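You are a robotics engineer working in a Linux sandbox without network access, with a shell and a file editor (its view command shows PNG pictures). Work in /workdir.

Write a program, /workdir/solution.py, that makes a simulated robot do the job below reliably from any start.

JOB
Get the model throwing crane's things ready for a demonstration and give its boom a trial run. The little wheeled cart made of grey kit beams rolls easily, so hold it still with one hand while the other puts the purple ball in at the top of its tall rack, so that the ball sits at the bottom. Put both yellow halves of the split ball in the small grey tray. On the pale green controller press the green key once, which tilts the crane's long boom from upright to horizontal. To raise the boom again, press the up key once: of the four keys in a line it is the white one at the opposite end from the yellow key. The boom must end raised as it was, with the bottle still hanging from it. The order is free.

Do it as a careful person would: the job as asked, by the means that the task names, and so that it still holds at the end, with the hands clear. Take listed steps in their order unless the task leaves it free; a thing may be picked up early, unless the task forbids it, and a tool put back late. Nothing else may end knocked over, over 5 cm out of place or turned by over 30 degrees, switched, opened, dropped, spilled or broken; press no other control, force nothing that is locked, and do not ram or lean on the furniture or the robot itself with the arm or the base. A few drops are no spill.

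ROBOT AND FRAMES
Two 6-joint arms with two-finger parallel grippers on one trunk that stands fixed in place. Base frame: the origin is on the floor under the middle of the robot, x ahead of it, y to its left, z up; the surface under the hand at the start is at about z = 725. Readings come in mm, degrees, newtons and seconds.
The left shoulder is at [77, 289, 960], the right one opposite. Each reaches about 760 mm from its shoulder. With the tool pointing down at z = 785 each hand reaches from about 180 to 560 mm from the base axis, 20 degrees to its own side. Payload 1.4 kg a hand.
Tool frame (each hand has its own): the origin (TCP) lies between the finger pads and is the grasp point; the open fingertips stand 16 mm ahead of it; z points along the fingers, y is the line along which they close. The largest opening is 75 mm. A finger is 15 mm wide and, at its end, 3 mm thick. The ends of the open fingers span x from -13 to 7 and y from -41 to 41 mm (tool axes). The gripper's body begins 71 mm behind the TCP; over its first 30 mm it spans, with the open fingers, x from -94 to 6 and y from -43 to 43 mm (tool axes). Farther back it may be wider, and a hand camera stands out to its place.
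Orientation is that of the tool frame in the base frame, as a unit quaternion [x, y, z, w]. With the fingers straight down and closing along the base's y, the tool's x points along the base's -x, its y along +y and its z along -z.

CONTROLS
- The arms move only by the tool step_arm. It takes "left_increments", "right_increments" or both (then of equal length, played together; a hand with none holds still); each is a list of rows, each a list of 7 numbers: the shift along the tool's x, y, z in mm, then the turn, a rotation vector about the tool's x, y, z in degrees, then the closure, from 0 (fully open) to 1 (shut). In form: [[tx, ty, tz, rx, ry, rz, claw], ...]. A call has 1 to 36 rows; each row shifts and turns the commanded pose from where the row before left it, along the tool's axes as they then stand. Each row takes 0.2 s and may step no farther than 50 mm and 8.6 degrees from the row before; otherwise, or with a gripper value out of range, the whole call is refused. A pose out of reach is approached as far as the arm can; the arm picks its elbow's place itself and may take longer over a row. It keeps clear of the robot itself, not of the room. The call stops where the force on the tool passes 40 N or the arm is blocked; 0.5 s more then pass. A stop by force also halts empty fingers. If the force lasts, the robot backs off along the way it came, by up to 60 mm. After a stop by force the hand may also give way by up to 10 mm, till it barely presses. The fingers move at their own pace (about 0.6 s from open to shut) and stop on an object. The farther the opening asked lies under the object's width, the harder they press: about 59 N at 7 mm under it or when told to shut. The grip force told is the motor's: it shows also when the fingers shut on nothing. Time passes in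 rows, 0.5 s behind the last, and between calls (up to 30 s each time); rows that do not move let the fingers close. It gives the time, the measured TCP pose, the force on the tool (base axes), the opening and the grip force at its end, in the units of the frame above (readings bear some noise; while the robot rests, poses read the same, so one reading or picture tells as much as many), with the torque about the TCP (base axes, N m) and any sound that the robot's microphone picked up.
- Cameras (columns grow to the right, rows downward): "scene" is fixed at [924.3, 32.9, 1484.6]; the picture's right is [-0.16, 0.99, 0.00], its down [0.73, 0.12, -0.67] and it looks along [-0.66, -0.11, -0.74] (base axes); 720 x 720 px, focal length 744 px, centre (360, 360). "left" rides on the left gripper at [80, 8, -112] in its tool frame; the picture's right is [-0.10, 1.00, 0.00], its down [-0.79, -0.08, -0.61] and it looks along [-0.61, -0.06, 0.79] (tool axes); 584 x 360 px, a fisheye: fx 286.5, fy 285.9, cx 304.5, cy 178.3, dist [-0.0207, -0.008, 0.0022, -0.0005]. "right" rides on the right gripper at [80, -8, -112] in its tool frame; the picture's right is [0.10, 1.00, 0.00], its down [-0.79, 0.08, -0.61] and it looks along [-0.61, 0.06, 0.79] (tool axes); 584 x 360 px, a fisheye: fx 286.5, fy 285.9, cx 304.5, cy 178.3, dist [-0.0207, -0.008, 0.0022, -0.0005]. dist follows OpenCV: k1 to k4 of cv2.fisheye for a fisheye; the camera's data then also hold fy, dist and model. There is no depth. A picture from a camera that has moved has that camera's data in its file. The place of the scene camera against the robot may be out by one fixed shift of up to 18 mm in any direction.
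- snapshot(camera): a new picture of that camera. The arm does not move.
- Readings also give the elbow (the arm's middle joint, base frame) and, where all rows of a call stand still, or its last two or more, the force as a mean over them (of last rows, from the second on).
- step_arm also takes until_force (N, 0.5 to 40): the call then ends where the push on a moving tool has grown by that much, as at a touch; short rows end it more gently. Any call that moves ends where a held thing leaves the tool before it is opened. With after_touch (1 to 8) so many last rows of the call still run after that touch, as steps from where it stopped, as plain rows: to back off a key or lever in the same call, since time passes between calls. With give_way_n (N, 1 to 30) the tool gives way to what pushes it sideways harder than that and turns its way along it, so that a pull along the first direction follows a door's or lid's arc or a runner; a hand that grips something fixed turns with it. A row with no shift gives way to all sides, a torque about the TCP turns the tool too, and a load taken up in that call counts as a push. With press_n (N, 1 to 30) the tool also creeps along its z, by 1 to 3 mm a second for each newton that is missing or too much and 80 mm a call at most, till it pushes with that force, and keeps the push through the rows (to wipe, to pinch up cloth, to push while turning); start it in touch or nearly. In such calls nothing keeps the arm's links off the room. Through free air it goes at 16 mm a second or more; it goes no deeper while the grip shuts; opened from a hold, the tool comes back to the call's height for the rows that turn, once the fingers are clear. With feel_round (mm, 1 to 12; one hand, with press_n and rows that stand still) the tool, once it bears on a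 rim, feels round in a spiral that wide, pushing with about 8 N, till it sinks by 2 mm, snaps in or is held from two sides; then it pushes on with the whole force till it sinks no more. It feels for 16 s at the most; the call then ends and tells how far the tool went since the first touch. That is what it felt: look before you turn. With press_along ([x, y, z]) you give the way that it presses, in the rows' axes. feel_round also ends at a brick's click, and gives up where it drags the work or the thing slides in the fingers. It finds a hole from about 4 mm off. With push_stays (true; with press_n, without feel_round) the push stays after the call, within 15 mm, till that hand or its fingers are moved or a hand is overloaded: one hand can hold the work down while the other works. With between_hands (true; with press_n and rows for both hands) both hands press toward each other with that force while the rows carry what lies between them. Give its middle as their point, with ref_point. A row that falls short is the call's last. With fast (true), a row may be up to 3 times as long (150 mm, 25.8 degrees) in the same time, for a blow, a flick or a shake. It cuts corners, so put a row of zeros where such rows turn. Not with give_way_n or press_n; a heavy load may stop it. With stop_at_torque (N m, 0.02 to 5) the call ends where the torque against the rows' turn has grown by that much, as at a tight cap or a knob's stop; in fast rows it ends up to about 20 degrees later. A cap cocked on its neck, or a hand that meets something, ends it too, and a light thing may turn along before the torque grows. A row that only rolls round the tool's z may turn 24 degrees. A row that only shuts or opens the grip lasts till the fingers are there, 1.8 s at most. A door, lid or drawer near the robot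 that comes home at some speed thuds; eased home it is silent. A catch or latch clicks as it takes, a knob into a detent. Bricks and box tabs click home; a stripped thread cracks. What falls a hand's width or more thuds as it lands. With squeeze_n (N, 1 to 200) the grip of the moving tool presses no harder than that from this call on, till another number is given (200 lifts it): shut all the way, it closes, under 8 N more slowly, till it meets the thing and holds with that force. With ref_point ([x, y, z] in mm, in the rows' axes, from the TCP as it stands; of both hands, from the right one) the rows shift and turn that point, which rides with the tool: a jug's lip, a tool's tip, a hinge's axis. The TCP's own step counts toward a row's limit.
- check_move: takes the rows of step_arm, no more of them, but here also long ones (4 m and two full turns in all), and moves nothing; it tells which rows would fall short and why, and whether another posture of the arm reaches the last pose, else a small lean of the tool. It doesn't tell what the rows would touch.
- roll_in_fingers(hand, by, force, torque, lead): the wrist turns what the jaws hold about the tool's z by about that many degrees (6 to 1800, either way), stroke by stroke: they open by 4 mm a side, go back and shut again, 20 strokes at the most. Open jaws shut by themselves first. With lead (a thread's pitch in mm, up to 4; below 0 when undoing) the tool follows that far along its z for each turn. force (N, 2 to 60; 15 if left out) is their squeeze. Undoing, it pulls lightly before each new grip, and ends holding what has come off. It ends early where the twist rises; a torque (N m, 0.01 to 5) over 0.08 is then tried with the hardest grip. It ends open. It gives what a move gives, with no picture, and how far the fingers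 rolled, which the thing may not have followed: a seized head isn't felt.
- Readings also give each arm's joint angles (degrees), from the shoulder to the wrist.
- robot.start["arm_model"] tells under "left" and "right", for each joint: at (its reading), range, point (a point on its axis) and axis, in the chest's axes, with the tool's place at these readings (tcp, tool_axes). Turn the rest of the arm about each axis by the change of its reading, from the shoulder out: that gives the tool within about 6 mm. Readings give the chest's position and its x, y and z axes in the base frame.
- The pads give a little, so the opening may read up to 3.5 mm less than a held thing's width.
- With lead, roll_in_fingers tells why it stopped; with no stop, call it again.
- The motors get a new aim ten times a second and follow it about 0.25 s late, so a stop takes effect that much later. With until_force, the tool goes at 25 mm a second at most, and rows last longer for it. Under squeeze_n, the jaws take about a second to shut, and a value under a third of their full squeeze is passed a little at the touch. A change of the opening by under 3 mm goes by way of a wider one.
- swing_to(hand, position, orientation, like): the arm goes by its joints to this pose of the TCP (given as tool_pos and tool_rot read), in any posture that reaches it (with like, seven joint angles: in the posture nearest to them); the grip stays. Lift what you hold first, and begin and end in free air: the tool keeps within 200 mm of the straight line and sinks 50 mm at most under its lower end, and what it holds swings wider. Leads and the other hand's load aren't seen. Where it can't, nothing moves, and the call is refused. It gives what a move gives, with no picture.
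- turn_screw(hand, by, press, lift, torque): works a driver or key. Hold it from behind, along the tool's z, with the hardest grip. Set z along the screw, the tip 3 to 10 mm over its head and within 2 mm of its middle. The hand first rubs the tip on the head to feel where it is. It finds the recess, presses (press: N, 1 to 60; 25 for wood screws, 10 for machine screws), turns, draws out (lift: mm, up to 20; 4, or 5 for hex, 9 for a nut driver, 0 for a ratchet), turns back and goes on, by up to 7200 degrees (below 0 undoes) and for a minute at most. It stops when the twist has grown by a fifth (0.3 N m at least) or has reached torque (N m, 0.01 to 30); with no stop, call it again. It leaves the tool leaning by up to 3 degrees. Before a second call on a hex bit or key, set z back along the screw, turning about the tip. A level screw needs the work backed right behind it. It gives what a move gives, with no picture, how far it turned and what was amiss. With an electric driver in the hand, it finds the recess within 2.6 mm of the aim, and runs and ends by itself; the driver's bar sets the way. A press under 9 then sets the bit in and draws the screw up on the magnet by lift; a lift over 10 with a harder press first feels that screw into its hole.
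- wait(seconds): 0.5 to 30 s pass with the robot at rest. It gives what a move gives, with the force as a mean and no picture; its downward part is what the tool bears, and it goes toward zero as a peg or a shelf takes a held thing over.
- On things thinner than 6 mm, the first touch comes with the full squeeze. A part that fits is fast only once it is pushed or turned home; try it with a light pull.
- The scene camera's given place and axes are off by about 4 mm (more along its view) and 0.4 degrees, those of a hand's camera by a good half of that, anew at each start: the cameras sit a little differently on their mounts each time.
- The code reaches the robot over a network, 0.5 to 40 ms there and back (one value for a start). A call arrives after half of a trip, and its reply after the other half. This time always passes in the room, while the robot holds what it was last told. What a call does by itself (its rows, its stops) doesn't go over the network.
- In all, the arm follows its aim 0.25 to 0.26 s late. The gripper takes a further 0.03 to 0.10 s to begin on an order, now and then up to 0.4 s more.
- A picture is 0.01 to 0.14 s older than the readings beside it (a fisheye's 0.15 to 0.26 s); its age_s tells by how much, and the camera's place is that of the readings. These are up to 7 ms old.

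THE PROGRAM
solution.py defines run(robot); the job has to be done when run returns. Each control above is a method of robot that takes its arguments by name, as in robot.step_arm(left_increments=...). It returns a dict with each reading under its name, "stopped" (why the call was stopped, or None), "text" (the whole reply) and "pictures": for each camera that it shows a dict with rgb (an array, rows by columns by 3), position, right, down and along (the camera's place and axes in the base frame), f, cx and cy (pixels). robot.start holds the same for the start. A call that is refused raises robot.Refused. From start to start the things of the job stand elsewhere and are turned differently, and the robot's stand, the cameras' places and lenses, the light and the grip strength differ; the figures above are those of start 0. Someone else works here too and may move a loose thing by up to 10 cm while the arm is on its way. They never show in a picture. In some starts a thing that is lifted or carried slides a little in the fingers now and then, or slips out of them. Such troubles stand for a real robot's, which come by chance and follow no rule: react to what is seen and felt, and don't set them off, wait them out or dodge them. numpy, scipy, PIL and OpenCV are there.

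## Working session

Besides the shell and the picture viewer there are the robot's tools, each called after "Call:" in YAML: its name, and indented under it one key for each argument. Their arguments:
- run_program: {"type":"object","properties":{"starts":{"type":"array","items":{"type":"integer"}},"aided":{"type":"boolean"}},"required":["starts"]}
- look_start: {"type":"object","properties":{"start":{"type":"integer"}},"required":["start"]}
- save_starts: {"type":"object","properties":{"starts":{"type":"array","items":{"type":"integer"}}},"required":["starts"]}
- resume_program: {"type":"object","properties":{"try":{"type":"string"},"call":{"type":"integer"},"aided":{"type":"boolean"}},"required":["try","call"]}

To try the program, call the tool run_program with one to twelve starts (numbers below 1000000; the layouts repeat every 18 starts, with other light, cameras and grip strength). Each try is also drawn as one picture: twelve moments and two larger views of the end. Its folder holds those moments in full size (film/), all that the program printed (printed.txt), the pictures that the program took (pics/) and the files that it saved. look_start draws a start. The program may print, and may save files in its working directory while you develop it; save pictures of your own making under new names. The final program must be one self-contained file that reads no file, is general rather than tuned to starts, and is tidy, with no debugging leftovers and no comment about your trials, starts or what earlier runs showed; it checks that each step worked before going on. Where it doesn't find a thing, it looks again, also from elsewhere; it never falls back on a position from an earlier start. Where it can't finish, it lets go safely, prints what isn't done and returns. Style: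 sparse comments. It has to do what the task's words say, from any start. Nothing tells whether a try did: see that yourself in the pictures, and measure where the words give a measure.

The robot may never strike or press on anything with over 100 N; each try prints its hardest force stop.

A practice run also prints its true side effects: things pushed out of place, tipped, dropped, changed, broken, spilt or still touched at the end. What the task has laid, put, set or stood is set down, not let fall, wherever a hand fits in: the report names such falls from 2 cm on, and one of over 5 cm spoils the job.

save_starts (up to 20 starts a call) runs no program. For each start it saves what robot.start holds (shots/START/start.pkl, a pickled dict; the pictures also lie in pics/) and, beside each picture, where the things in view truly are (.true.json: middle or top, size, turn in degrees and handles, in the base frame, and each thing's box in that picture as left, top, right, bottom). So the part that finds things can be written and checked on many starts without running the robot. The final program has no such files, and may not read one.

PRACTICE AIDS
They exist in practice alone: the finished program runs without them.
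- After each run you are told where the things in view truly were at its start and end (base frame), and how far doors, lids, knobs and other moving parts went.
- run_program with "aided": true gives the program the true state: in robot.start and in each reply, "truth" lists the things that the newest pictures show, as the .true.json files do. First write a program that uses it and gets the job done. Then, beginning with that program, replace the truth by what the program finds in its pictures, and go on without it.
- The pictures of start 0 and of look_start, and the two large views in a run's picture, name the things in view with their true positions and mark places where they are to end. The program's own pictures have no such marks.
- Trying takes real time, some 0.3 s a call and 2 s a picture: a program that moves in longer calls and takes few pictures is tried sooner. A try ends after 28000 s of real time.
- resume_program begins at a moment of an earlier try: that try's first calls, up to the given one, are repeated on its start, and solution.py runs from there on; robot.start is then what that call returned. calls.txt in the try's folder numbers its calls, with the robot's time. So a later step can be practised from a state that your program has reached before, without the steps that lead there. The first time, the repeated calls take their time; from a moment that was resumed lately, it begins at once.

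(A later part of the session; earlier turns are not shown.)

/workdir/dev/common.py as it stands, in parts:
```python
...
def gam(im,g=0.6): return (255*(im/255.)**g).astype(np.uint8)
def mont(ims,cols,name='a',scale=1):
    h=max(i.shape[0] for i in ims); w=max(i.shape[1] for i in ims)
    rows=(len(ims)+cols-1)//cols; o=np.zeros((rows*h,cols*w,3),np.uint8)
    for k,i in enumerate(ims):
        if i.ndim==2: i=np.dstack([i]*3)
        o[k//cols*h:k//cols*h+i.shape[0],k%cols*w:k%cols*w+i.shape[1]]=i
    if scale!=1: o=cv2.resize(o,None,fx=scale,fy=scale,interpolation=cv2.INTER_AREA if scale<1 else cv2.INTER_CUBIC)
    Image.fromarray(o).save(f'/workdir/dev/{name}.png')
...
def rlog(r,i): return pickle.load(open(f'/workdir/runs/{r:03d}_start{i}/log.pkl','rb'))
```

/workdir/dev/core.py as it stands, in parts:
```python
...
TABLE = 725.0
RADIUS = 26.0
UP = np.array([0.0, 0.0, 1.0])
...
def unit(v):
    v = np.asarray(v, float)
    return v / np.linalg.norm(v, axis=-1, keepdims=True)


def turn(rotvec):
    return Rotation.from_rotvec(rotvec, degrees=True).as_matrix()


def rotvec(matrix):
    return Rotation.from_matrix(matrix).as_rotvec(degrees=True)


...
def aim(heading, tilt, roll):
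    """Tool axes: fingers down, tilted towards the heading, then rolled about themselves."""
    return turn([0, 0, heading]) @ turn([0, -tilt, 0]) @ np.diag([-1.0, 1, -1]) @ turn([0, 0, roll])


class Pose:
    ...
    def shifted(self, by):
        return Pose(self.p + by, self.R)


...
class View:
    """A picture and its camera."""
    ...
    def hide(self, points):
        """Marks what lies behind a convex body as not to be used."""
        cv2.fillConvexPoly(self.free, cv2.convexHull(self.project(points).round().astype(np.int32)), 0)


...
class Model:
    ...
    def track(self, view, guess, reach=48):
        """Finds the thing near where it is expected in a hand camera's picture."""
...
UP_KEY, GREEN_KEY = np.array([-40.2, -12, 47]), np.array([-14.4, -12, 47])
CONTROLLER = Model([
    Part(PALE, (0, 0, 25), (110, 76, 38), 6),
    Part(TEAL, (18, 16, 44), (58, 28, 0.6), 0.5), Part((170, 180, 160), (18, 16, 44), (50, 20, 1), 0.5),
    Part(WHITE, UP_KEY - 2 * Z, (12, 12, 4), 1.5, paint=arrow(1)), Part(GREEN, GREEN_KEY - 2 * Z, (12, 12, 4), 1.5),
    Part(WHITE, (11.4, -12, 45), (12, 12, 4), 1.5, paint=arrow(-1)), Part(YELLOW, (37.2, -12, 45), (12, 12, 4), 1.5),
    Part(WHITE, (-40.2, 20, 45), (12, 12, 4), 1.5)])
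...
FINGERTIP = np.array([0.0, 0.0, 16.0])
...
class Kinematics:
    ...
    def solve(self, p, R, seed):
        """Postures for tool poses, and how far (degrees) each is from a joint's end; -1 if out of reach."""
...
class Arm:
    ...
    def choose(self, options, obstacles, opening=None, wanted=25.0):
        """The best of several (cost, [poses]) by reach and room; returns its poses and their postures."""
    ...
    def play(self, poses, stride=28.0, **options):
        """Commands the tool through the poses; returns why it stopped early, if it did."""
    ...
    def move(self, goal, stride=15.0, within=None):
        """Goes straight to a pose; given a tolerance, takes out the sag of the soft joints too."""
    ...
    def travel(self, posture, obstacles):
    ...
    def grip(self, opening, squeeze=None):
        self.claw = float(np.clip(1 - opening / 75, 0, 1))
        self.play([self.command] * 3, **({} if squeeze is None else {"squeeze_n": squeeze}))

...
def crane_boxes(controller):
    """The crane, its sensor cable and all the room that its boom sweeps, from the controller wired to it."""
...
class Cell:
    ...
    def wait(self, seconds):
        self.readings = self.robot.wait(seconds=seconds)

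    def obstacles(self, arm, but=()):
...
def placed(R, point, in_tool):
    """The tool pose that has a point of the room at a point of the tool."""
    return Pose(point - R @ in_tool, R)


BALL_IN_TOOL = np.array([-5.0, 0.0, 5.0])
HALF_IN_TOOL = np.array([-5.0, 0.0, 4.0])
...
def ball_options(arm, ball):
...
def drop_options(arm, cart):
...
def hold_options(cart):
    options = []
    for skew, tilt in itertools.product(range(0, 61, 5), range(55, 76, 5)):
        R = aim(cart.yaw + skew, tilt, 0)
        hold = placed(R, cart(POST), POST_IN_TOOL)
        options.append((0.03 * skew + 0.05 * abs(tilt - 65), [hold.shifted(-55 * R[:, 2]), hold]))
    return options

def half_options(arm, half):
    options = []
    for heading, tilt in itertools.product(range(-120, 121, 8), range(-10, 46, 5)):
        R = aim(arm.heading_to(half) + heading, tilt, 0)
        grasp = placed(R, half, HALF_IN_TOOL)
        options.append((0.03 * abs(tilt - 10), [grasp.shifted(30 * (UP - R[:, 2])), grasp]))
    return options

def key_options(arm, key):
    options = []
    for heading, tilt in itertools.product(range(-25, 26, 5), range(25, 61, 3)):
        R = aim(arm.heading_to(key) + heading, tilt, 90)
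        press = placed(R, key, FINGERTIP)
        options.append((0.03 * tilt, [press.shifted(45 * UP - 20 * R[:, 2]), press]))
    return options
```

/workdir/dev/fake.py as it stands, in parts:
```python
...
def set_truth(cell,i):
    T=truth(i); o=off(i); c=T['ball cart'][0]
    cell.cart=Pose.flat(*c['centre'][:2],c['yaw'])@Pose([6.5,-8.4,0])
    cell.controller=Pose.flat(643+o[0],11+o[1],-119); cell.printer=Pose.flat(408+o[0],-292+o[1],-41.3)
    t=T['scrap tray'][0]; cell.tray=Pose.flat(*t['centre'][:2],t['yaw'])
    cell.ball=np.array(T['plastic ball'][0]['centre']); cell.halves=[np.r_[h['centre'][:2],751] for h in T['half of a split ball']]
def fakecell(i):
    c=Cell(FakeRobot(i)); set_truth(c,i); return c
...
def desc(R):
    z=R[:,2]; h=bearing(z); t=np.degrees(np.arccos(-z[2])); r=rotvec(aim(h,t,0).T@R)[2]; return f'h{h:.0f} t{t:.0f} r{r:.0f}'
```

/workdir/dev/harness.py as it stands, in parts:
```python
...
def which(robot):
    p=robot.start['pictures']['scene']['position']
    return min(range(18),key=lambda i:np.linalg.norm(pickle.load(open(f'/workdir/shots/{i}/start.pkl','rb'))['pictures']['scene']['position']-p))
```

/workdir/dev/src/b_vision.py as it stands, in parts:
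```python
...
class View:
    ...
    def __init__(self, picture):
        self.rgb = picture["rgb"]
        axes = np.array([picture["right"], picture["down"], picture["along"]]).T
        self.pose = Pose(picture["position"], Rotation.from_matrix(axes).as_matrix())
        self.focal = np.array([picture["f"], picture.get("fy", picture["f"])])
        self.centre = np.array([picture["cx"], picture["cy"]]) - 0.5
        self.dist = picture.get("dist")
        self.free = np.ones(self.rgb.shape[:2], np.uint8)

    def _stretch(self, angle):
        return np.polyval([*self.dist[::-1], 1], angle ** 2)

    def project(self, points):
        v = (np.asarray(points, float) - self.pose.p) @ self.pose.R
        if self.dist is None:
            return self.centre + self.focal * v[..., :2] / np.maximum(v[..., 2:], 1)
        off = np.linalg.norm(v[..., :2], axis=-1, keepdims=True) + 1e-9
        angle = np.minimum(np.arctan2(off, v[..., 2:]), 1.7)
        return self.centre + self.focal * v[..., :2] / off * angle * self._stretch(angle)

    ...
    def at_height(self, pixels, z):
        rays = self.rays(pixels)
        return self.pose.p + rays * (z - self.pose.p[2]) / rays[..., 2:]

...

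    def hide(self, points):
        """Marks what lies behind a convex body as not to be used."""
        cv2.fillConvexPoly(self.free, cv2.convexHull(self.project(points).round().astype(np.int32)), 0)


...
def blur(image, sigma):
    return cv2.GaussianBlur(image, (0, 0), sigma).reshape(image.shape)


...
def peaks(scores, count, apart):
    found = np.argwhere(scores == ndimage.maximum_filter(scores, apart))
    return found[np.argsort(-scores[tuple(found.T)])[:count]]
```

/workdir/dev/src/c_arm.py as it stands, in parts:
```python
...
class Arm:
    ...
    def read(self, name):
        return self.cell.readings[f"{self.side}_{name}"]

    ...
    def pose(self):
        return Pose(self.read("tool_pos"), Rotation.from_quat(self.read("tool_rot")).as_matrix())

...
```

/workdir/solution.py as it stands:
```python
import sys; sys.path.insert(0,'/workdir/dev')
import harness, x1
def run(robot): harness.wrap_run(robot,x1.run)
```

```bash
cd /workdir; cat dev/src/d_cell.py dev/src/e_opts.py dev/common.py dev/harness.py dev/use.sh dev/build.sh dev/t2.py dev/t3.py dev/fake.py dev/x1.py
```

```text
# ---------------------------------------------------------------- the bench

WORLD = Pose([0, 0, 0])


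def cart_boxes(cart):
    return [Box(cart, (-55, -39, 0), (42, 41, 162)), Box(cart, (-22, 26, 160), (18, 35, 178)),
            Box(cart, (28, -28, 160), (43, 6, 211)), Box(cart, (-43, 40, 0), (31, 87, 74)),
            Box(cart, (-84, 16, 0), (72, 72, 57)), Box(cart, (-65, -75, 0), (52, -38, 32))]


def crane_boxes(controller):
    """The crane, its sensor cable and all the room that its boom sweeps, from the controller wired to it."""
    crane = controller @ Pose([-251, -232, 0], turn([0, 0, 74]))
    cable = controller([(-72, -32, 13), (-121, -132, 80), (-157, -200, 143), (-188, -239, 167)])
    return ([Box(controller, (-56, -45, 0), (56, 45, 47)), Box(crane, (-260, -62, -200), (420, 62, 260), 8),
             Box(crane, (-260, -30, 0), (800, 30, 750), 15), Box(crane, (-40, -100, 0), (100, 0, 20))]
            + [Box.rod(a, b, 10) for a, b in zip(cable, cable[1:])])


def printer_boxes(corner):
    return [Box(corner, (0, -450, 0), (450, 0, 410), 8)]


class Cell:
    def __init__(self, robot):
        self.robot, self.readings = robot, robot.start
        self.left, self.right = Arm(self, "left"), Arm(self, "right")
        self.cart = self.controller = self.tray = self.printer = self.ball = None
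        self.halves = []

    def step(self, **arguments):
        self.readings = self.robot.step_arm(**arguments)
        return self.readings["stopped"]

    def wait(self, seconds):
        self.readings = self.robot.wait(seconds=seconds)

    def obstacles(self, arm, but=()):
        things = {"table": [Box(WORLD, (-900, -900, 0), (1500, 900, TABLE))],
                  "stand": [Box(WORLD, (-150, -420, 0), (150, 420, 885)), Box.rod((0, 0, 885), (0, 0, 1400), 45)],
                  "arm": (self.right if arm is self.left else self.left).outline(),
                  "cart": cart_boxes(self.cart), "crane": crane_boxes(self.controller),
                  "printer": printer_boxes(self.printer),
                  "tray": [Box(self.tray, (-70, -43, 0), (70, 43, 35))],
                  "ball": [] if self.ball is None else [Box.rod(self.ball, self.ball, RADIUS)],
                  "halves": [Box(Pose(h), (-12, -12, -26), (12, 12, -12), 14) for h in self.halves]}
        return [box for name, boxes in things.items() if name not in but for box in boxes]


def placed(R, point, in_tool):
    """The tool pose that has a point of the room at a point of the tool."""
    return Pose(point - R @ in_tool, R)


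BALL_IN_TOOL = np.array([-5.0, 0.0, 5.0])
HALF_IN_TOOL = np.array([-5.0, 0.0, 4.0])
POST_IN_TOOL = np.array([-2.0, 0.0, 4.0])
POST = np.array([-51.5, -35.0, 78.0])
MOUTH = np.array([0.0, 0.0, 192.0])

def ball_options(arm, ball):
    options = []
    for heading, tilt, roll in itertools.product(range(-90, 41, 13), range(0, 46, 9), range(-120, 121, 15)):
        R = aim(arm.heading_to(ball) + heading, tilt, roll)
        if abs(R[2, 1]) < 0.25 and (tilt or not heading):
            grasp = placed(R, ball, BALL_IN_TOOL)
            options.append((0.012 * tilt + 2 * abs(R[2, 1]), [grasp.shifted(35 * (UP - R[:, 2])), grasp]))
    return options

def drop_options(arm, cart):
    options = []
    mouth = cart(MOUTH)
    for heading, tilt, roll in itertools.product(range(-60, 61, 15), range(0, 41, 8), range(-90, 91, 15)):
        R = aim(arm.heading_to(mouth) + heading, tilt, roll)
        if abs(R[2, 1]) < 0.3 and (tilt or not heading):
            drop = placed(R, mouth, BALL_IN_TOOL)
            options.append((0.02 * tilt + 2 * abs(R[2, 1]), [drop.shifted(45 * UP), drop]))
    return options

def hold_options(cart):
    options = []
    for skew, tilt in itertools.product(range(0, 61, 5), range(55, 76, 5)):
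        R = aim(cart.yaw + skew, tilt, 0)
        hold = placed(R, cart(POST), POST_IN_TOOL)
        options.append((0.03 * skew + 0.05 * abs(tilt - 65), [hold.shifted(-55 * R[:, 2]), hold]))
    return options

def half_options(arm, half):
    options = []
    for heading, tilt in itertools.product(range(-120, 121, 8), range(-10, 46, 5)):
        R = aim(arm.heading_to(half) + heading, tilt, 0)
        grasp = placed(R, half, HALF_IN_TOOL)
        options.append((0.03 * abs(tilt - 10), [grasp.shifted(30 * (UP - R[:, 2])), grasp]))
    return options

def key_options(arm, key):
    options = []
    for heading, tilt in itertools.product(range(-25, 26, 5), range(25, 61, 3)):
        R = aim(arm.heading_to(key) + heading, tilt, 90)
        press = placed(R, key, FINGERTIP)
        options.append((0.03 * tilt, [press.shifted(45 * UP - 20 * R[:, 2]), press]))
    return options
import pickle, json, numpy as np, glob, os
def load(i): return pickle.load(open(f'/workdir/shots/{i}/start.pkl','rb'))
def truth(i):
    T={}
    for c in ('scene','left','right'):
        for t in json.load(open(f'/workdir/shots/{i}/pics/000_{c}.true.json'))['things']:
            l=T.setdefault(t['name'],[])
            key=t.get('centre',t.get('top'))
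            if not any(u.get('centre',u.get('top'))==key for u in l): l.append(t)
    return T
def proj(c,P):
    d=np.asarray(P,float)-np.asarray(c['position']); x,y,z=d@np.asarray(c['right']),d@np.asarray(c['down']),d@np.asarray(c['along'])
    if 'dist' not in c: return np.stack([c['cx']+c['f']*x/z,c['cy']+c['f']*y/z],-1)
    r=np.hypot(x,y); th=np.arctan2(r,z); k=c['dist']; td=th*(1+k[0]*th**2+k[1]*th**4+k[2]*th**6+k[3]*th**8)
    return np.stack([c['cx']+c['f']*td*x/r,c['cy']+c['fy']*td*y/r],-1)
def rays(c,uv):
    uv=np.asarray(uv,float); x=(uv[...,0]-c['cx'])/c['f']; y=(uv[...,1]-c['cy'])/c.get('fy',c['f'])
    if 'dist' in c:
        td=np.hypot(x,y)+1e-9; th=td.copy(); k=c['dist']
        for _ in range(6): th=td/(1+k[0]*th**2+k[1]*th**4+k[2]*th**6+k[3]*th**8)
        v=np.stack([np.sin(th)*x/td,np.sin(th)*y/td,np.cos(th)],-1)
    else:
        v=np.stack([x,y,np.ones_like(x)],-1); v/=np.linalg.norm(v,axis=-1,keepdims=True)
    return v@np.array([c['right'],c['down'],c['along']])
def onplane(c,uv,z):
    r=rays(c,uv); p=np.asarray(c['position']); return p+r*((z-p[2])/r[...,2:3])
from PIL import Image
import cv2
np.set_printoptions(precision=1,suppress=True,linewidth=200)
def runlog(r):
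    d=glob.glob(f'/workdir/runs/{r:03d}_*')[0]
    return pickle.load(open(glob.glob(d+'/**/log.pkl',recursive=True)[0],'rb'))
def gam(im,g=0.6): return (255*(im/255.)**g).astype(np.uint8)
def mont(ims,cols,name='a',scale=1):
    h=max(i.shape[0] for i in ims); w=max(i.shape[1] for i in ims)
    rows=(len(ims)+cols-1)//cols; o=np.zeros((rows*h,cols*w,3),np.uint8)
    for k,i in enumerate(ims):
        if i.ndim==2: i=np.dstack([i]*3)
        o[k//cols*h:k//cols*h+i.shape[0],k%cols*w:k%cols*w+i.shape[1]]=i
    if scale!=1: o=cv2.resize(o,None,fx=scale,fy=scale,interpolation=cv2.INTER_AREA if scale<1 else cv2.INTER_CUBIC)
    Image.fromarray(o).save(f'/workdir/dev/{name}.png')
def off(i): return np.r_[np.array(truth(i)['level key'][0]['centre'][:2])-[640,30],0]
def nomcam(i):
    """scene camera of start i in the nominal bench frame (level key at 640,30)"""
    s=load(i); c=dict(s['pictures']['scene']); T=truth(i)
    h=cv2.cvtColor(c['rgb'],cv2.COLOR_RGB2HSV); m=(h[...,0]>115)&(h[...,0]<145)&(h[...,1]>80)
    n,l,st,ce=cv2.connectedComponentsWithStats(m.astype(np.uint8)); k=1+np.argmax(st[1:,4])
    c['position']=c['position']-(onplane(c,ce[k],751)-T['plastic ball'][0]['centre'])-off(i); return c
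def line(im,c,P,col=(255,0,0)):
    P=np.array(P,float); Q=np.concatenate([np.linspace(a,b,12) for a,b in zip(P[:-1],P[1:])])
    ok=(Q-c['position'])@c['along']>30
    cv2.polylines(im,[proj(c,Q[ok]).round().astype(np.int32)],False,col,1)
def rlog(r,i): return pickle.load(open(f'/workdir/runs/{r:03d}_start{i}/log.pkl','rb'))
import sys, pickle, contextlib, traceback, time
import numpy as np
np.set_printoptions(precision=1,suppress=True,linewidth=200)
class Rec:
    """robot proxy that logs every call"""
    def __init__(s,robot): s._r=robot; s.start=robot.start; s.Refused=robot.Refused; s.log=[]; s.last=robot.start; s.tag=''; s.calls=[]
    def __getattr__(s,name):
        def call(**kw):
            r=getattr(s._r,name)(**kw)
            if name=='snapshot':
                s.log.append(dict(cam=kw['camera'],tag=s.tag,pic=r['pictures'][kw['camera']],truth=r.get('truth'),call=len(s.calls)+1,state={k:v for k,v in s.last.items() if k not in('pictures','truth','text','arm_model')}))
            elif 'clock' in r:
                s.last=r
                if r['stopped'] or 'sound' in r['text'] or 'heard' in r['text']: print('  !!',len(s.calls)+1,r['stopped'],[l for l in r['text'].split('\n') if not l.startswith(('left_','right_','chest','clock','left j','right j'))])
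            s.calls.append((name,kw,{k:v for k,v in r.items() if k not in('pictures','truth')}))
            return r
        return call
def wrap_run(robot,fn):
    rec=Rec(robot); t=time.time()
    with open('out.txt','w',buffering=1) as f, contextlib.redirect_stdout(f):
        try: fn(rec)
        except Exception: traceback.print_exc(file=f)
        print('real',round(time.time()-t))
    pickle.dump(rec.log,open('log.pkl','wb')); pickle.dump(rec.calls,open('calls.pkl','wb'))
    print(open('out.txt').read()[-150:])
def which(robot):
    p=robot.start['pictures']['scene']['position']
    return min(range(18),key=lambda i:np.linalg.norm(pickle.load(open(f'/workdir/shots/{i}/start.pkl','rb'))['pictures']['scene']['position']-p))
#!/bin/bash
# use.sh module : solution.py runs module.run under the recorder
/workdir/dev/build.sh
cat > /workdir/solution.py <<F
import sys; sys.path.insert(0,'/workdir/dev')
import harness, $1
def run(robot): harness.wrap_run(robot,$1.run)
F
#!/bin/bash
cd /workdir/dev; cat src/*.py > core.py
from fake import *
import time,sys
def overlay(view,model,pose,crop=True):
    H,W=view.free.shape; px=np.stack(np.meshgrid(np.arange(W),np.arange(H)),-1)
    img,gap,_=model.render(pose,view.pose.p,view.rays(px)); img=img.clip(0,255).astype(np.uint8)
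    real=gam(view.rgb,0.7).copy(); real[view.free==0]//=2
    b=view.project(pose(model.corners)); lo=np.maximum(b.min(0)-15,0).astype(int); hi=np.minimum(b.max(0)+15,[W,H]).astype(int)
    return [x[lo[1]:hi[1],lo[0]:hi[0]] if crop else x for x in (real,gam(img,0.7))]
if __name__=='__main__':
  for i in range(18):
    c=fakecell(i); v=View(c.robot.start['pictures']['scene']); o=[]
    for m,tp,turns in ((CART,c.cart,range(-180,180,10)),(CONTROLLER,c.controller,range(-180,180,10)),(TRAY,c.tray,range(0,180,8))):
        t=time.time(); p,s=m.search(v,turns); q=v.at_height(v.project(p(m.middle)),725+m.middle[2])-tp(m.middle)
        o.append(f'{q[:2]} z{p.p[2]-725:5.1f} y{wrap(p.yaw-tp.yaw,180 if m is TRAY else 360):5.1f} s{s:.2f} {time.time()-t:.1f}s')
    print(i,' | '.join(o))
from t2 import *
ims=[]
def rs(x,h=420): return cv2.resize(x,None,fx=min(h/x.shape[0],420/x.shape[1]),fy=min(h/x.shape[0],420/x.shape[1]),interpolation=cv2.INTER_CUBIC)
c=fakecell(16); v=View(c.robot.start['pictures']['scene'])
p,s=CONTROLLER.fit(v,c.controller.shifted([-12,7,0]),(4,2,1),(40,40,2,.4,.4,15)); ims+=[rs(x) for x in overlay(v,CONTROLLER,p)]
p,s=CART.fit(v,c.cart.shifted([-12,7,0]),(4,2,1),(40,40,2,.4,.4,15)); ims+=[rs(x) for x in overlay(v,CART,p)]
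c=fakecell(0)
for tag in ('hold','drop'):
    e=[e for e in rlog(5,0) if e['tag']==tag][0]; v=View(e['pic']); p,s=CART.track(v,c.cart); print(tag,s,p.p-c.cart.p,rotvec(p.R@c.cart.R.T)); ims+=[rs(x) for x in overlay(v,CART,p)]
mont(ims,4)
from common import *
import core; from core import *
class FakeRobot:
    def __init__(s,i): s.start=load(i)
def set_truth(cell,i):
    T=truth(i); o=off(i); c=T['ball cart'][0]
    cell.cart=Pose.flat(*c['centre'][:2],c['yaw'])@Pose([6.5,-8.4,0])
    cell.controller=Pose.flat(643+o[0],11+o[1],-119); cell.printer=Pose.flat(408+o[0],-292+o[1],-41.3)
    t=T['scrap tray'][0]; cell.tray=Pose.flat(*t['centre'][:2],t['yaw'])
    cell.ball=np.array(T['plastic ball'][0]['centre']); cell.halves=[np.r_[h['centre'][:2],751] for h in T['half of a split ball']]
def fakecell(i):
    c=Cell(FakeRobot(i)); set_truth(c,i); return c
def setq(cell,arm,q,w=None):
    _,p,R=arm.kin.chain(q[None]); r=dict(cell.readings); s=arm.side
    r[s+'_tool_pos']=p[0]; r[s+'_tool_rot']=Rotation.from_matrix(R[0]).as_quat(); r[s+'_joint angles']=np.insert(q,2,0)
    if w is not None: r[s+'_gripper_width']=w
    cell.readings=r
def desc(R):
    z=R[:,2]; h=bearing(z); t=np.degrees(np.arccos(-z[2])); r=rotvec(aim(h,t,0).T@R)[2]; return f'h{h:.0f} t{t:.0f} r{r:.0f}'
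from fake import *
import harness
def run(robot):
    c=Cell(robot); set_truth(c,harness.which(robot)); L,R=c.left,c.right
    def snap(cam,tag): robot.tag=tag; robot.snapshot(camera=cam)
    def visit(arm,opts,but,tag,w,near=0.45):
        P,q=arm.choose(opts,c.obstacles(arm,but),w); arm.travel(q[0],c.obstacles(arm)); snap(arm.side,tag)
        print(tag,desc(P[0].R),arm.pose.p-P[0].p)
        arm.move(Pose(P[0].p+(P[1].p-P[0].p)*near,P[0].R),within=2); snap(arm.side,tag+'2'); print('  ',arm.pose.p-(P[0].p+(P[1].p-P[0].p)*near))
        arm.move(P[0])
    homeL,homeR=L.joints,R.joints
    q,_=R.kin.solve(np.array([[250,-200,1000.]]),aim(15,0,0)[None],homeR); R.travel(q[0],c.obstacles(R)); homeR=R.joints
    L.grip(0)
    visit(L,key_options(L,c.controller([-14.5,-12,60])),('halves',),'key',0)
    L.grip(70)
    for h in c.halves[:1]: visit(L,half_options(L,h),('halves',),'half',70)
    visit(L,half_options(L,c.tray([0,0,50])),('halves','tray'),'tray',70,0.3)
    L.travel(homeL,c.obstacles(L))
    visit(R,ball_options(R,c.ball),('ball',),'ball',70)
    R.travel(homeR,c.obstacles(R))
    L.grip(40)
    visit(L,hold_options(c.cart),('cart',),'hold',40,0.4)
    R.grip(55)
    visit(R,drop_options(R,c.cart),('ball',),'drop',55); snap('scene','drop')
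```

View /workdir/start0/pics/000_scene.png

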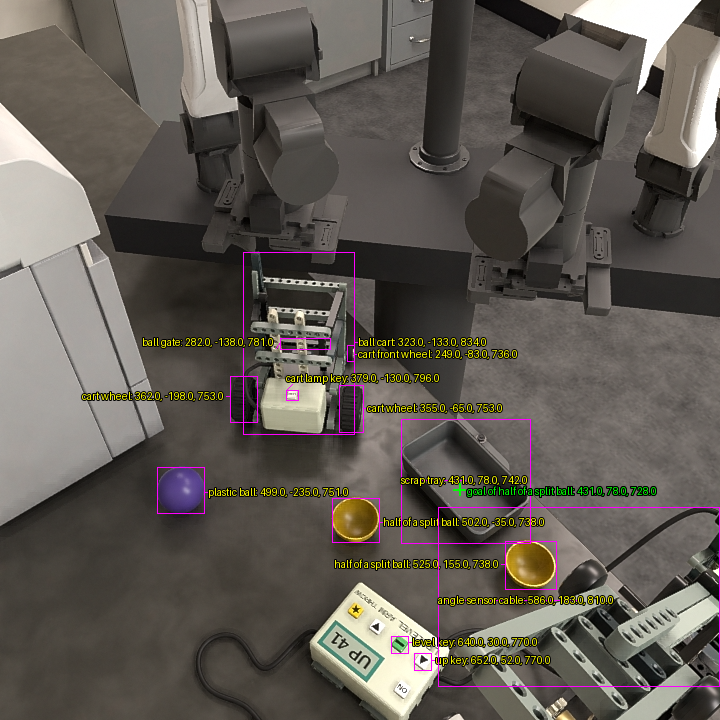

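```bash
cd /workdir/dev; cat > /tmp/v.py <<'E'
import sys; sys.path.insert(0,'/workdir/dev')
from common import *
L=rlog(5,0)
ims=[gam(e['pic']['rgb'],0.75) for e in L if e['tag'] in('key2','half2','tray2','ball2','hold2','drop2') and e['cam']!='scene']
mont(ims,2)
print([ (e['tag'],e['cam']) for e in L])
E
python3 /tmp/v.py
```

```text
[('key', 'left'), ('key2', 'left'), ('half', 'left'), ('half2', 'left'), ('tray', 'left'), ('tray2', 'left'), ('ball', 'right'), ('ball2', 'right'), ('hold', 'left'), ('hold2', 'left'), ('drop', 'right'), ('drop2', 'right'), ('drop', 'scene')]
```

View /workdir/dev/a.png

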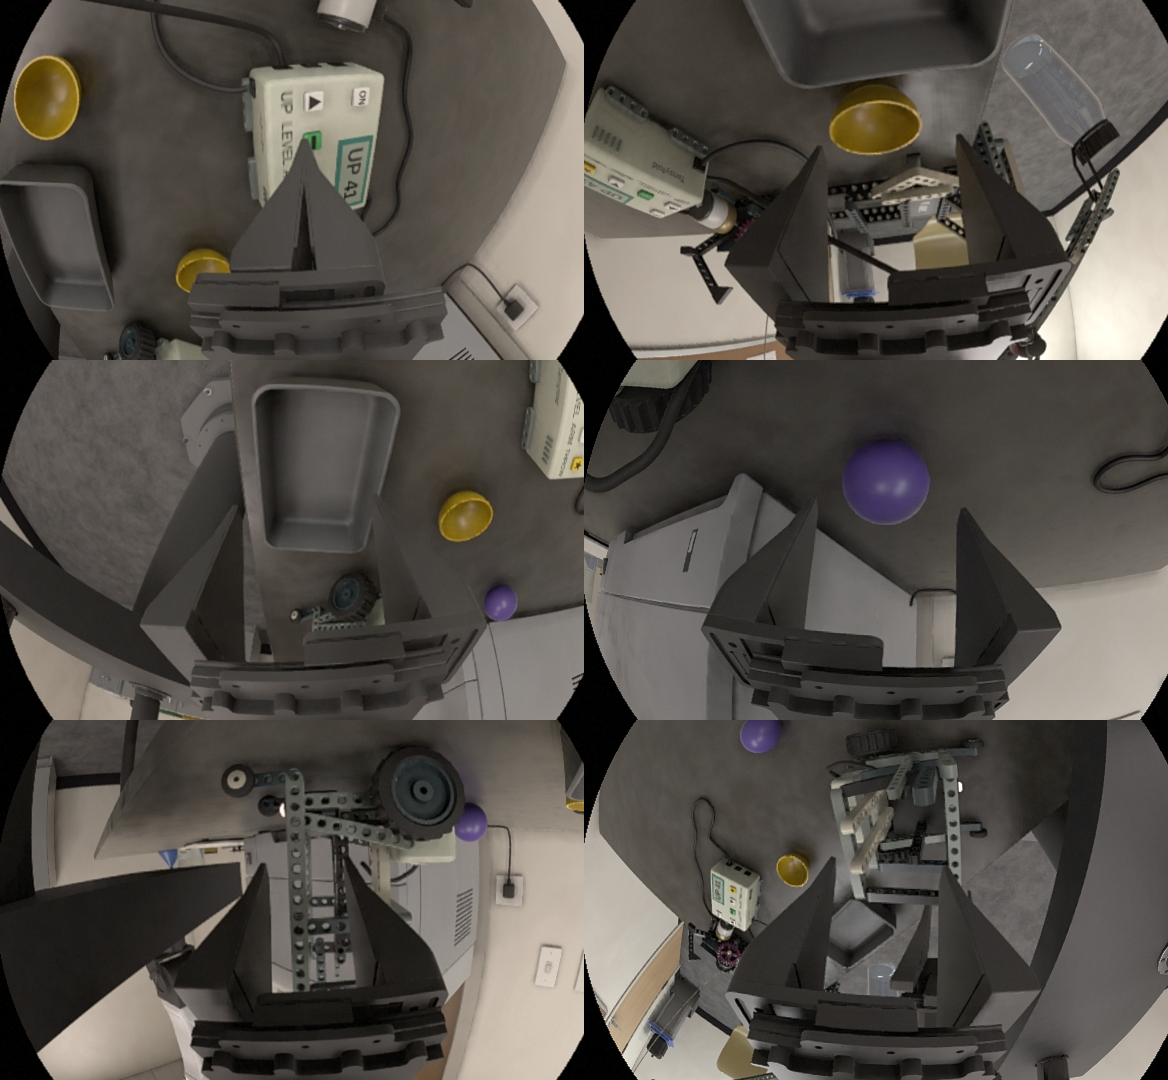

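```bash
cd /workdir/dev; cat > /tmp/v.py <<'E'
import sys; sys.path.insert(0,'/workdir/dev')
from fake import *
def hull(points,n=5):
    P=np.array(points,float); s=np.linspace(0,1,n)[:,None,None,None]
    return (P[:,None]*s+P[None]*(1-s)).reshape(-1,3)
L=rlog(5,0)+rlog(5,3)
ims=[]
for e in L:
    if e['cam']=='scene' or e['tag'] not in('key2','hold2','ball2'): continue
    v=View(e['pic']); s=e['cam']; st=e['state']; T=Pose(st[s+'_tool_pos'],Rotation.from_quat(st[s+'_tool_rot']).as_matrix()); w=st[s+'_gripper_width']/2
    for sd in (-1,1):
        v.hide(T(hull([(x,sd*(w+y),z) for x,y,z in [(8,-1,17),(8,4,17),(-9,-1,17),(-9,4,17),(8,-1,-70),(8,27,-57),(8,27,-70),(-94,-1,-62),(-94,25,-62)]])))
    v.hide(T(hull([(x,y,z) for x in(8,-94) for y in(-52,52) for z in(-66,-110)])))
    im=gam(v.rgb,.6).copy(); cs,_=cv2.findContours(1-v.free,cv2.RETR_LIST,cv2.CHAIN_APPROX_NONE); cv2.drawContours(im,cs,-1,(255,0,0),1)
    cv2.circle(im,(304,178),318,(0,255,0),1)
    ims.append(im)
mont(ims,2)
E
python3 /tmp/v.py
```

```text
(no output)
```

View /workdir/dev/a.png

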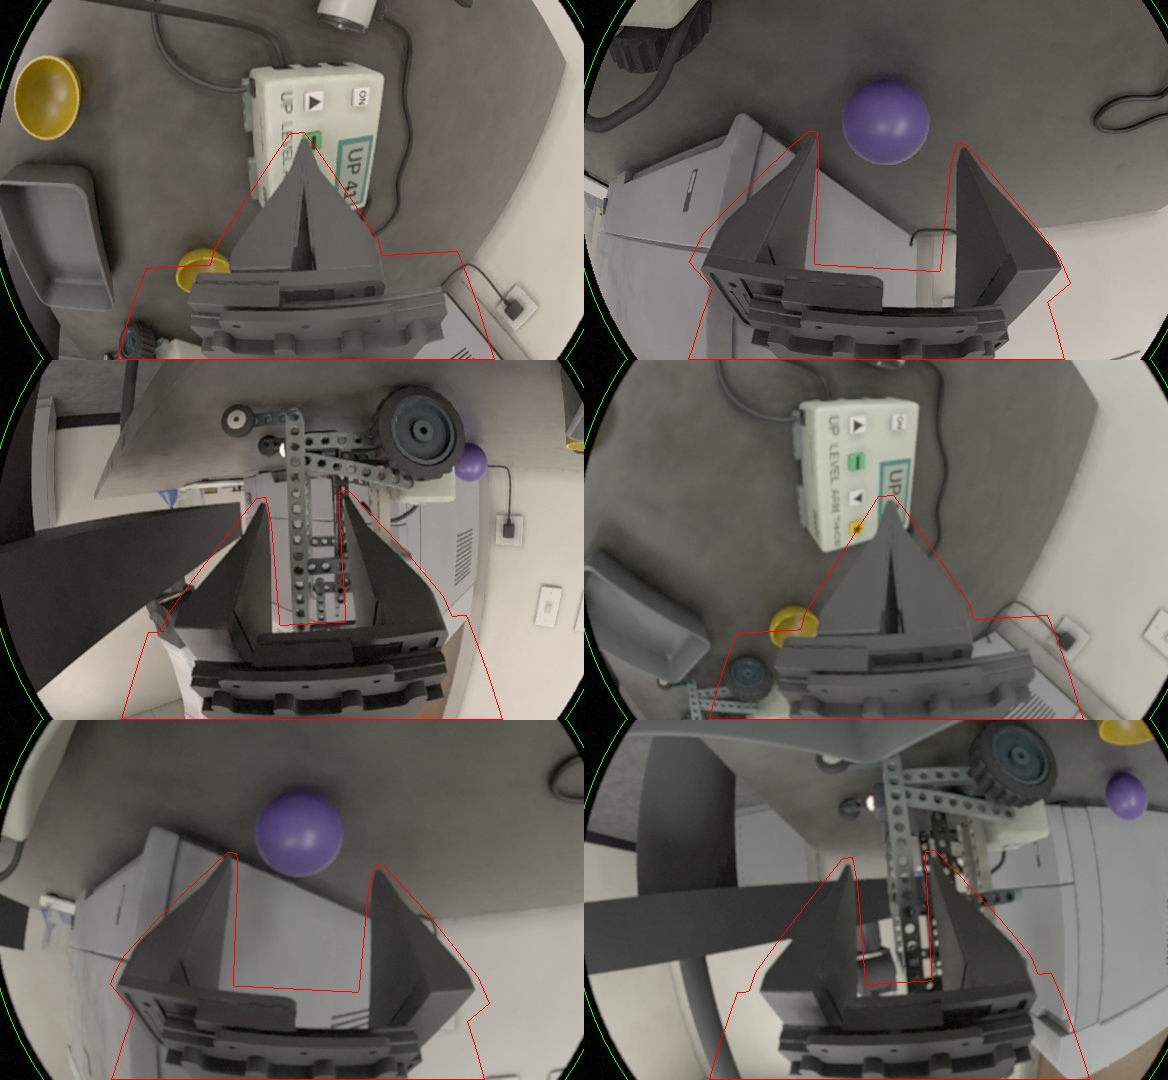

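```bash
cd /workdir/dev; python3 - <<'E'
import re
p='src/b_vision.py'; s=open(p).read()
s=s.replace('''        self.free = np.ones(self.rgb.shape[:2], np.uint8)
''','''        self.free = np.ones(self.rgb.shape[:2], np.uint8)
        if self.dist is not None:
            rows, columns = np.indices(self.free.shape)
            self.free[np.hypot(columns - self.centre[0], rows - self.centre[1]) > 1.03 * self.focal[0]] = 0
''')
s=s.replace('''    def hide(self, points):
        """Marks what lies behind a convex body as not to be used."""
        cv2.fillConvexPoly(self.free, cv2.convexHull(self.project(points).round().astype(np.int32)), 0)
''','''    def hide(self, corners):
        """Marks what lies behind a convex body as not to be used."""
        share = np.linspace(0, 0.5, 3)[:, None, None, None]
        points = (corners[:, None] * share + corners[None] * (1 - share)).reshape(-1, 3)
        cv2.fillConvexPoly(self.free, cv2.convexHull(self.project(points).round().astype(np.int32)), 0)
''')
open(p,'w').write(s)
E
cat > src/b_wround.py <<'E'


PURPLE, GOLD = (112, 148, 70), (14, 33, 140)


def coloured(view, colour):
    """The pixels of a colour, given as lowest hue, highest hue and least saturation."""
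    hue, saturation, value = cv2.split(cv2.cvtColor(blur(view.rgb, 0.7), cv2.COLOR_RGB2HSV))
    chroma = saturation.astype(np.float32) * value * ((hue >= colour[0]) & (hue <= colour[1]))
    sure = ((saturation > colour[2]) & (chroma > 255 * 14)).astype(np.uint8)
    edge = chroma > 0.45 * cv2.dilate(chroma, np.ones((5, 5)))
    mask = cv2.erode(sure, np.ones((3, 3))) | (cv2.dilate(sure, np.ones((3, 3))) & edge)
    return ndimage.binary_fill_holes(mask) & (view.free > 0)


def fit_round(view, outline, start, opens, spread):
    """Fits a ball (opens 0) or a half that opens up (1) or down (-1) to an outline; returns its centre and support."""
    rays, eye = view.rays(outline), view.pose.p
    pixel = np.linalg.norm(start - eye) / view.focal[0]

    def miss(x):
        towards, axis = x[:3] - eye, unit([x[3], x[4], 1]) * (opens or 1)
        nearest = rays * (rays @ towards)[:, None] - towards
        on_rim = np.linalg.norm(rays * (towards @ axis / (rays @ axis))[:, None] - towards, axis=1)
        gap = np.linalg.norm(nearest, axis=1)
        return (gap - RADIUS * np.where((nearest @ axis > 0) & (opens != 0), gap / on_rim, 1)) / pixel + 0.5

    x = np.r_[start, 0, 0]
    for scale in (4, 1.5, 0.8):
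        def cost(x):
            return np.r_[np.sqrt(40 / len(rays)) * scale * np.arctan(miss(x) / scale), (x[:3] - start) / spread, x[3:] / 0.06]
        x = least_squares(cost, x, x_scale=[1, 1, 1, 0.05, 0.05], max_nfev=15).x
    girth = 5.6 * RADIUS * view.focal[0] / np.linalg.norm(x[:3] - eye)
    return x[:3], (np.abs(miss(x)) < 1.3).sum() / girth


def outlines(view, mask):
    contours = cv2.findContours(mask.astype(np.uint8), cv2.RETR_EXTERNAL, cv2.CHAIN_APPROX_NONE)[0]
    points = np.vstack([np.zeros((0, 2), int)] + [c[:, 0] for c in contours if len(c) > 20])
    inner = cv2.erode(view.free, np.ones((5, 5)), borderValue=0)
    return points[inner[points[:, 1], points[:, 0]] > 0]


def find_rounds(view, colour, ways):
    """The balls or half balls of a colour on the bench, best first, each as (centre, the way it opens)."""
    mask = coloured(view, colour)
    depth, points, found = ndimage.distance_transform_edt(mask), outlines(view, mask), []
    for row, column in peaks(depth, 12, 15):
        if view.rays([column, row])[2] > -0.2:
            continue
        fits = []
        for opens in ways:
            start = view.at_height([column, row], TABLE + RADIUS * (0.3 if opens < 0 else 1))
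            start[2] = TABLE + RADIUS * (opens >= 0)
            size = RADIUS * view.focal[0] / np.linalg.norm(start - view.pose.p)
            near = points[np.linalg.norm(points - [column, row], axis=1) < 1.8 * size]
            if depth[row, column] > 0.3 * size and len(near) > 1.5 * size:
                centre, support = fit_round(view, near, start, opens, (60, 60, 1 if view.dist is None else 8))
                fits.append((support - 0.1 * (opens < 0) - 0.1 * (abs(centre[2] - start[2]) / 15) ** 2, centre, opens))
        found += sorted(fits, key=lambda f: -f[0])[:1]
    kept = []
    for support, centre, opens in sorted(found, key=lambda f: -f[0]):
        if support > 0.35 and all(np.linalg.norm(centre - other[0]) > RADIUS for other in kept):
            kept.append((centre, opens, support))
    return kept
E
cat >> src/c_arm.py <<'E'

    def look(self):
        """A picture from the hand's camera, without the hand itself."""
        view = View(self.cell.robot.snapshot(camera=self.side)["pictures"][self.side])
        for side in (-1, 1):
            view.hide(self.pose((FINGER_CORNERS + [0, self.opening / 2, 0]) * [1, side, 1]))
        view.hide(self.pose(list(itertools.product((5, -94), (-48, 48), (-68, -110)))))
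        return view
E
python3 - <<'E'
p='/workdir/dev/src/c_arm.py'; s=open(p).read()
s=s.replace('''PALM =''','''FINGER_CORNERS = np.array([(8, -1, 17), (8, 4, 17), (-9, -1, 17), (-9, 4, 17), (8, -1, -70), (8, 27, -57), (8, 27, -70),
                           (-94, -1, -62), (-94, 25, -62)], float)
PALM =''',1)
open(p,'w').write(s)
E
./build.sh
cat >> fake.py <<'E'
def logview(e):
    """masked View of a logged picture"""
    if e['cam']=='scene': return View(e['pic'])
    class R:
        def snapshot(s,camera): return {'pictures':{camera:e['pic']}}
    class C: robot=R(); readings=e['state']
    a=Arm.__new__(Arm); a.cell=C; a.side=e['cam']; return a.look()
def logpose(e,s=None):
    s=s or e['cam']; st=e['state']; return Pose(st[s+'_tool_pos'],Rotation.from_quat(st[s+'_tool_rot']).as_matrix())
E
cat > t4.py <<'E'
from fake import *
import time
for i in range(18):
    c=fakecell(i); v=View(c.robot.start['pictures']['scene']); t=time.time()
    b=find_rounds(v,PURPLE,(0,)); h=find_rounds(v,GOLD,(1,-1))
    print(i,[(str(x[0]-c.ball),round(x[2],2)) for x in b],[(str(min((x[0]-k for k in c.halves),key=np.linalg.norm)),x[1],round(x[2],2)) for x in h],round(time.time()-t,1))
for i in (0,3,16):
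    c=fakecell(i)
    for e in rlog(5,i):
        if e['tag'][:4] in('ball','half','tray'):
            v=logview(e);b=find_rounds(v,PURPLE,(0,)); h=find_rounds(v,GOLD,(1,-1))
            print(i,e['tag'],[(str(x[0]-c.ball),round(x[2],2)) for x in b],[(str(min((x[0]-k for k in c.halves),key=np.linalg.norm)),x[1],round(x[2],2)) for x in h])
E
python3 t4.py | sed 's/np.float64//g'
```

```text
0 [('[ 3.3 -8.5  0.2]', (1.07))] [('[ 5.1 -4.8  0.3]', 1, (1.03)), ('[ 5.2 -2.3  0.2]', 1, (0.95))] 0.4
1 [('[-11.3  -2.4   0.3]', (1.11))] [('[-9.9 -0.6  0.2]', 1, (0.82)), ('[-8.2 -0.1 -0. ]', 1, (0.77))] 0.3
2 [('[ 1.8 14.3  0.2]', (1.09))] [('[ 3.6 15.2  0.2]', 1, (0.78)), ('[ 4.3 14.8 -0.1]', 1, (0.67))] 0.3
3 [('[-5.8  3.9  0.1]', (1.07))] [('[-2.5  5.8  0.2]', 1, (0.83)), ('[-3.3  5.  -0. ]', 1, (0.62))] 0.5
4 [('[-2.3 14.1  0.1]', (1.12))] [('[-1.5 14.5  0.2]', 1, (0.81)), ('[-2.1 14.9 -0. ]', 1, (0.74))] 0.5
5 [('[10.6  7.4 -0.1]', (1.01))] [('[10.3  9.2  0.2]', 1, (1.08)), ('[10.9  8.4  0.2]', 1, (0.99))] 0.4
6 [('[-1.7  2.9  0.2]', (1.09))] [('[-0.4  3.2  0.2]', 1, (0.98)), ('[ 1.3  1.2 -0. ]', 1, (0.7))] 0.4
7 [('[-3.4 -1.2  0.5]', (1.08))] [('[-2.6  2.4  0.3]', 1, (0.84)), ('[-2.7  7.1  0.2]', 1, (0.8))] 0.8
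8 [('[ 1.6 -6.   0.4]', (1.06))] [('[ 4.2 -0.2  0.2]', 1, (0.93)), ('[6.  2.6 0.2]', 1, (0.9))] 0.5
9 [('[-9.5 -7.3 -0.2]', (1.05))] [('[-7.2 -6.7  0.2]', 1, (0.85)), ('[-7.5 -5.8 -0. ]', 1, (0.74))] 0.5
10 [('[-14.3   6.6   0.3]', (1.11))] [('[-12.7   7.2   0. ]', 1, (0.88)), ('[-9.7  7.  -0.1]', 1, (0.77))] 0.6
11 [('[-19.5  -5.9   0.1]', (1.1))] [('[-20.1  -4.6   0.1]', 1, (0.75)), ('[-20.1  -3.3   0. ]', 1, (0.74))] 0.7
12 [('[ -7.2 -27.    0.1]', (1.03))] [('[ -7.3 -21.3   0.2]', 1, (1.09)), ('[ -7.2 -22.9   0.2]', 1, (1.0))] 0.4
13 [('[5.4 1.5 0.1]', (1.01))] [('[5.2 2.4 0.2]', 1, (0.95)), ('[4.1 3.3 0.1]', 1, (0.87))] 0.5
14 [('[ 8.2 -8.9 -0. ]', (1.09))] [('[10.4 -6.8  0. ]', 1, (0.77)), ('[ 9.8 -6.1  0.2]', 1, (0.65))] 0.5
15 [('[0.9 7.7 0.1]', (1.05))] [('[-0.3 11.3  0.3]', 1, (1.1)), ('[0.4 9.5 0.3]', 1, (1.02))] 0.4
16 [('[-13.3   9.    0.1]', (1.09))] [('[-12.    8.3  -0. ]', 1, (0.83)), ('[-11.8   8.1   0. ]', 1, (0.82))] 0.4
17 [('[-3.3  5.2  0.1]', (1.03))] [('[-2.9  8.5  0.3]', 1, (0.91)), ('[-2.8 10.6  0.3]', 1, (0.86))] 0.4
0 half [] [('[  3.5 -12.5   8.8]', 1, (0.61))]
0 half2 [] [('[  1.5 -12.7   6.9]', 1, (0.6))]
0 tray [('[  8.7 -28.2  14.9]', (0.61))] [('[ 5.6 -7.  16.8]', 1, (0.78))]
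0 tray2 [('[  8.6 -28.   15.6]', (0.62))] [('[ 5.  -7.2 16.1]', 1, (0.73))]
0 ball [('[-1.  -0.7 -5.1]', (1.0))] []
0 ball2 [('[ 0.2 -1.6 -4.3]', (0.91))] []
3 half [] [('[-5.2  4.8 -4.2]', 1, (0.68))]
3 half2 [] [('[-4.3  4.2 -5.8]', 1, (0.65))]
3 tray [('[-9.2  2.  -9.7]', (0.95))] [('[-5.4  9.2 -1.7]', 1, (0.9))]
3 tray2 [('[ -8.4   1.5 -12.8]', (0.94))] [('[-5.1  9.4 -4.6]', 1, (0.87))]
3 ball [('[-3.7 -1.4 -3.5]', (0.99))] []
3 ball2 [('[-2.5 -1.6 -2.9]', (0.91))] []
16 half [] [('[ 1.5 -3.5  4.9]', 1, (0.81))]
16 half2 [] [('[-0.2 -4.1  4.1]', 1, (0.61))]
16 tray [('[ 0.5 -8.4  9.2]', (0.97))] [('[-0.4 -2.   9.1]', 1, (0.87))]
16 tray2 [('[ 5.7 -7.2  7.6]', (0.98))] [('[ 1.  -0.5  7.3]', 1, (0.87))]
16 ball [('[-1.9 -7.9 -1.7]', (0.97))] []
16 ball2 [('[-0.8 -7.9 -3. ]', (0.83))] []
```

```bash
cd /workdir/dev
cat > x2.py <<'E'
from fake import *
import harness
def run(robot):
    c=Cell(robot); set_truth(c,harness.which(robot)); L,R=c.left,c.right
    def look(arm,tag): robot.tag=tag; return arm.look()
    def scene(tag): robot.tag=tag; return robot.snapshot(camera='scene')
    def st(arm,tag): print(tag,c.readings['clock'],arm.pose.p,'cmd-',arm.command.p-arm.pose.p,'F',arm.read('force'),'w',arm.opening,arm.read('finger_force'))
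    homeL,homeR=L.joints,R.joints
    q,_=R.kin.solve(np.array([[250,-200,1000.]]),aim(15,0,0)[None],homeR); R.travel(q[0],c.obstacles(R)); homeR=R.joints
    def pick(arm,centre,opts,but,colour,ways,intool,squeeze):
        (above,grasp),q=arm.choose(opts,c.obstacles(arm,but),72); print(desc(grasp.R))
        arm.grip(72); arm.travel(q[0],c.obstacles(arm)); back=above.p-grasp.p
        for share in (.5,0):
            f=find_rounds(look(arm,'pick'),colour,ways); n=min(f,key=lambda x:np.linalg.norm(x[0]-centre)); print('seen',n[0]-centre,n[1:]); centre=n[0]
            arm.move(placed(grasp.R,centre+share*back,intool),within=2); st(arm,'at')
        look(arm,'open'); arm.grip(0,squeeze); c.wait(.5); st(arm,'shut'); look(arm,'shut')
        arm.move(arm.command.shifted(50*UP)); st(arm,'up'); look(arm,'up')
        return grasp.R
    # keys
    L.grip(0)
    for key in (GREEN_KEY,UP_KEY):
        (above,press),q=L.choose(key_options(L,c.controller(key)),c.obstacles(L,('halves',)) [:0]+c.obstacles(L,('crane',))+crane_boxes(c.controller)[1:],0); print(desc(press.R))
        L.travel(q[0],c.obstacles(L)); ctl=c.controller
        for h in (20,7):
            ctl,s=CONTROLLER.track(look(L,'key'),ctl); print('ctl',s,ctl(key)-c.controller(key),rotvec(ctl.R@c.controller.R.T))
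            L.move(placed(press.R,ctl(key+h*UP),FINGERTIP),within=1.5); st(L,'over')
        look(L,'key7')
        for k in range(10):
            L.play([L.command.shifted(-2*ctl.R[:,2])]); st(L,'down'); look(L,'down')
            if 'click' in c.readings['text'] or (L.pose.p-L.command.p)[2]>9+0: break
        L.move(above); st(L,'off')
        for k in range(4): look(L,'after'); scene('after'); c.wait(1.5)
    # halves
    for k,h in enumerate(list(c.halves)):
        G=pick(L,h,half_options(L,h),('halves',),GOLD,(1,),HALF_IN_TOOL,15); c.halves.pop(0)
        spot=c.tray([(28,-28)[k],0,29]); tilt=np.degrees(np.arccos(-G[2,2]))
        opts=[]
        for hd in range(-180,180,10):
            A=turn([0,0,hd])@G; p=placed(A,spot,HALF_IN_TOOL); opts.append((2*abs(A[:,1]@c.tray.R[:,0])**2+abs(hd)/180,[p.shifted(50*UP),p]))
        (above,put),q=L.choose(opts,c.obstacles(L,('tray',)),60); print(desc(put.R))
        L.load=HALF_IN_TOOL; L.travel(q[0],c.obstacles(L)); look(L,'tray'); L.move(put.shifted(2*UP),within=2); st(L,'put'); look(L,'put')
        L.grip(62); L.load=None; look(L,'let'); L.move(above); look(L,'left')
    # hold
    (near,hold),q=L.choose(hold_options(c.cart),c.obstacles(L,('cart',)),36); print(desc(hold.R))
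    L.grip(36); L.travel(q[0],c.obstacles(L)); look(L,'hold'); L.move(hold,within=2); st(L,'hold'); look(L,'hold2'); L.grip(0,10); c.wait(.5); st(L,'held'); look(L,'held')
    pick(R,c.ball,ball_options(R,c.ball),('ball',),PURPLE,(0,),BALL_IN_TOOL,15); c.ball=None; R.load=BALL_IN_TOOL
    (above,drop),q=R.choose(drop_options(R,c.cart),c.obstacles(R,('cart',)),60); print(desc(drop.R))
    R.travel(q[0],c.obstacles(R)); look(R,'drop'); scene('drop'); R.move(drop,within=2); st(R,'drop'); look(R,'drop2'); look(L,'drop2')
    R.grip(62); R.load=None; c.wait(1); look(R,'dropped'); look(L,'dropped'); R.move(above); look(R,'dropped2'); R.travel(homeR,c.obstacles(R))
    L.grip(36); L.move(near); look(L,'free'); L.travel(homeL,c.obstacles(L)); scene('end')
E
./use.sh x2
```

```text
(no output)
```

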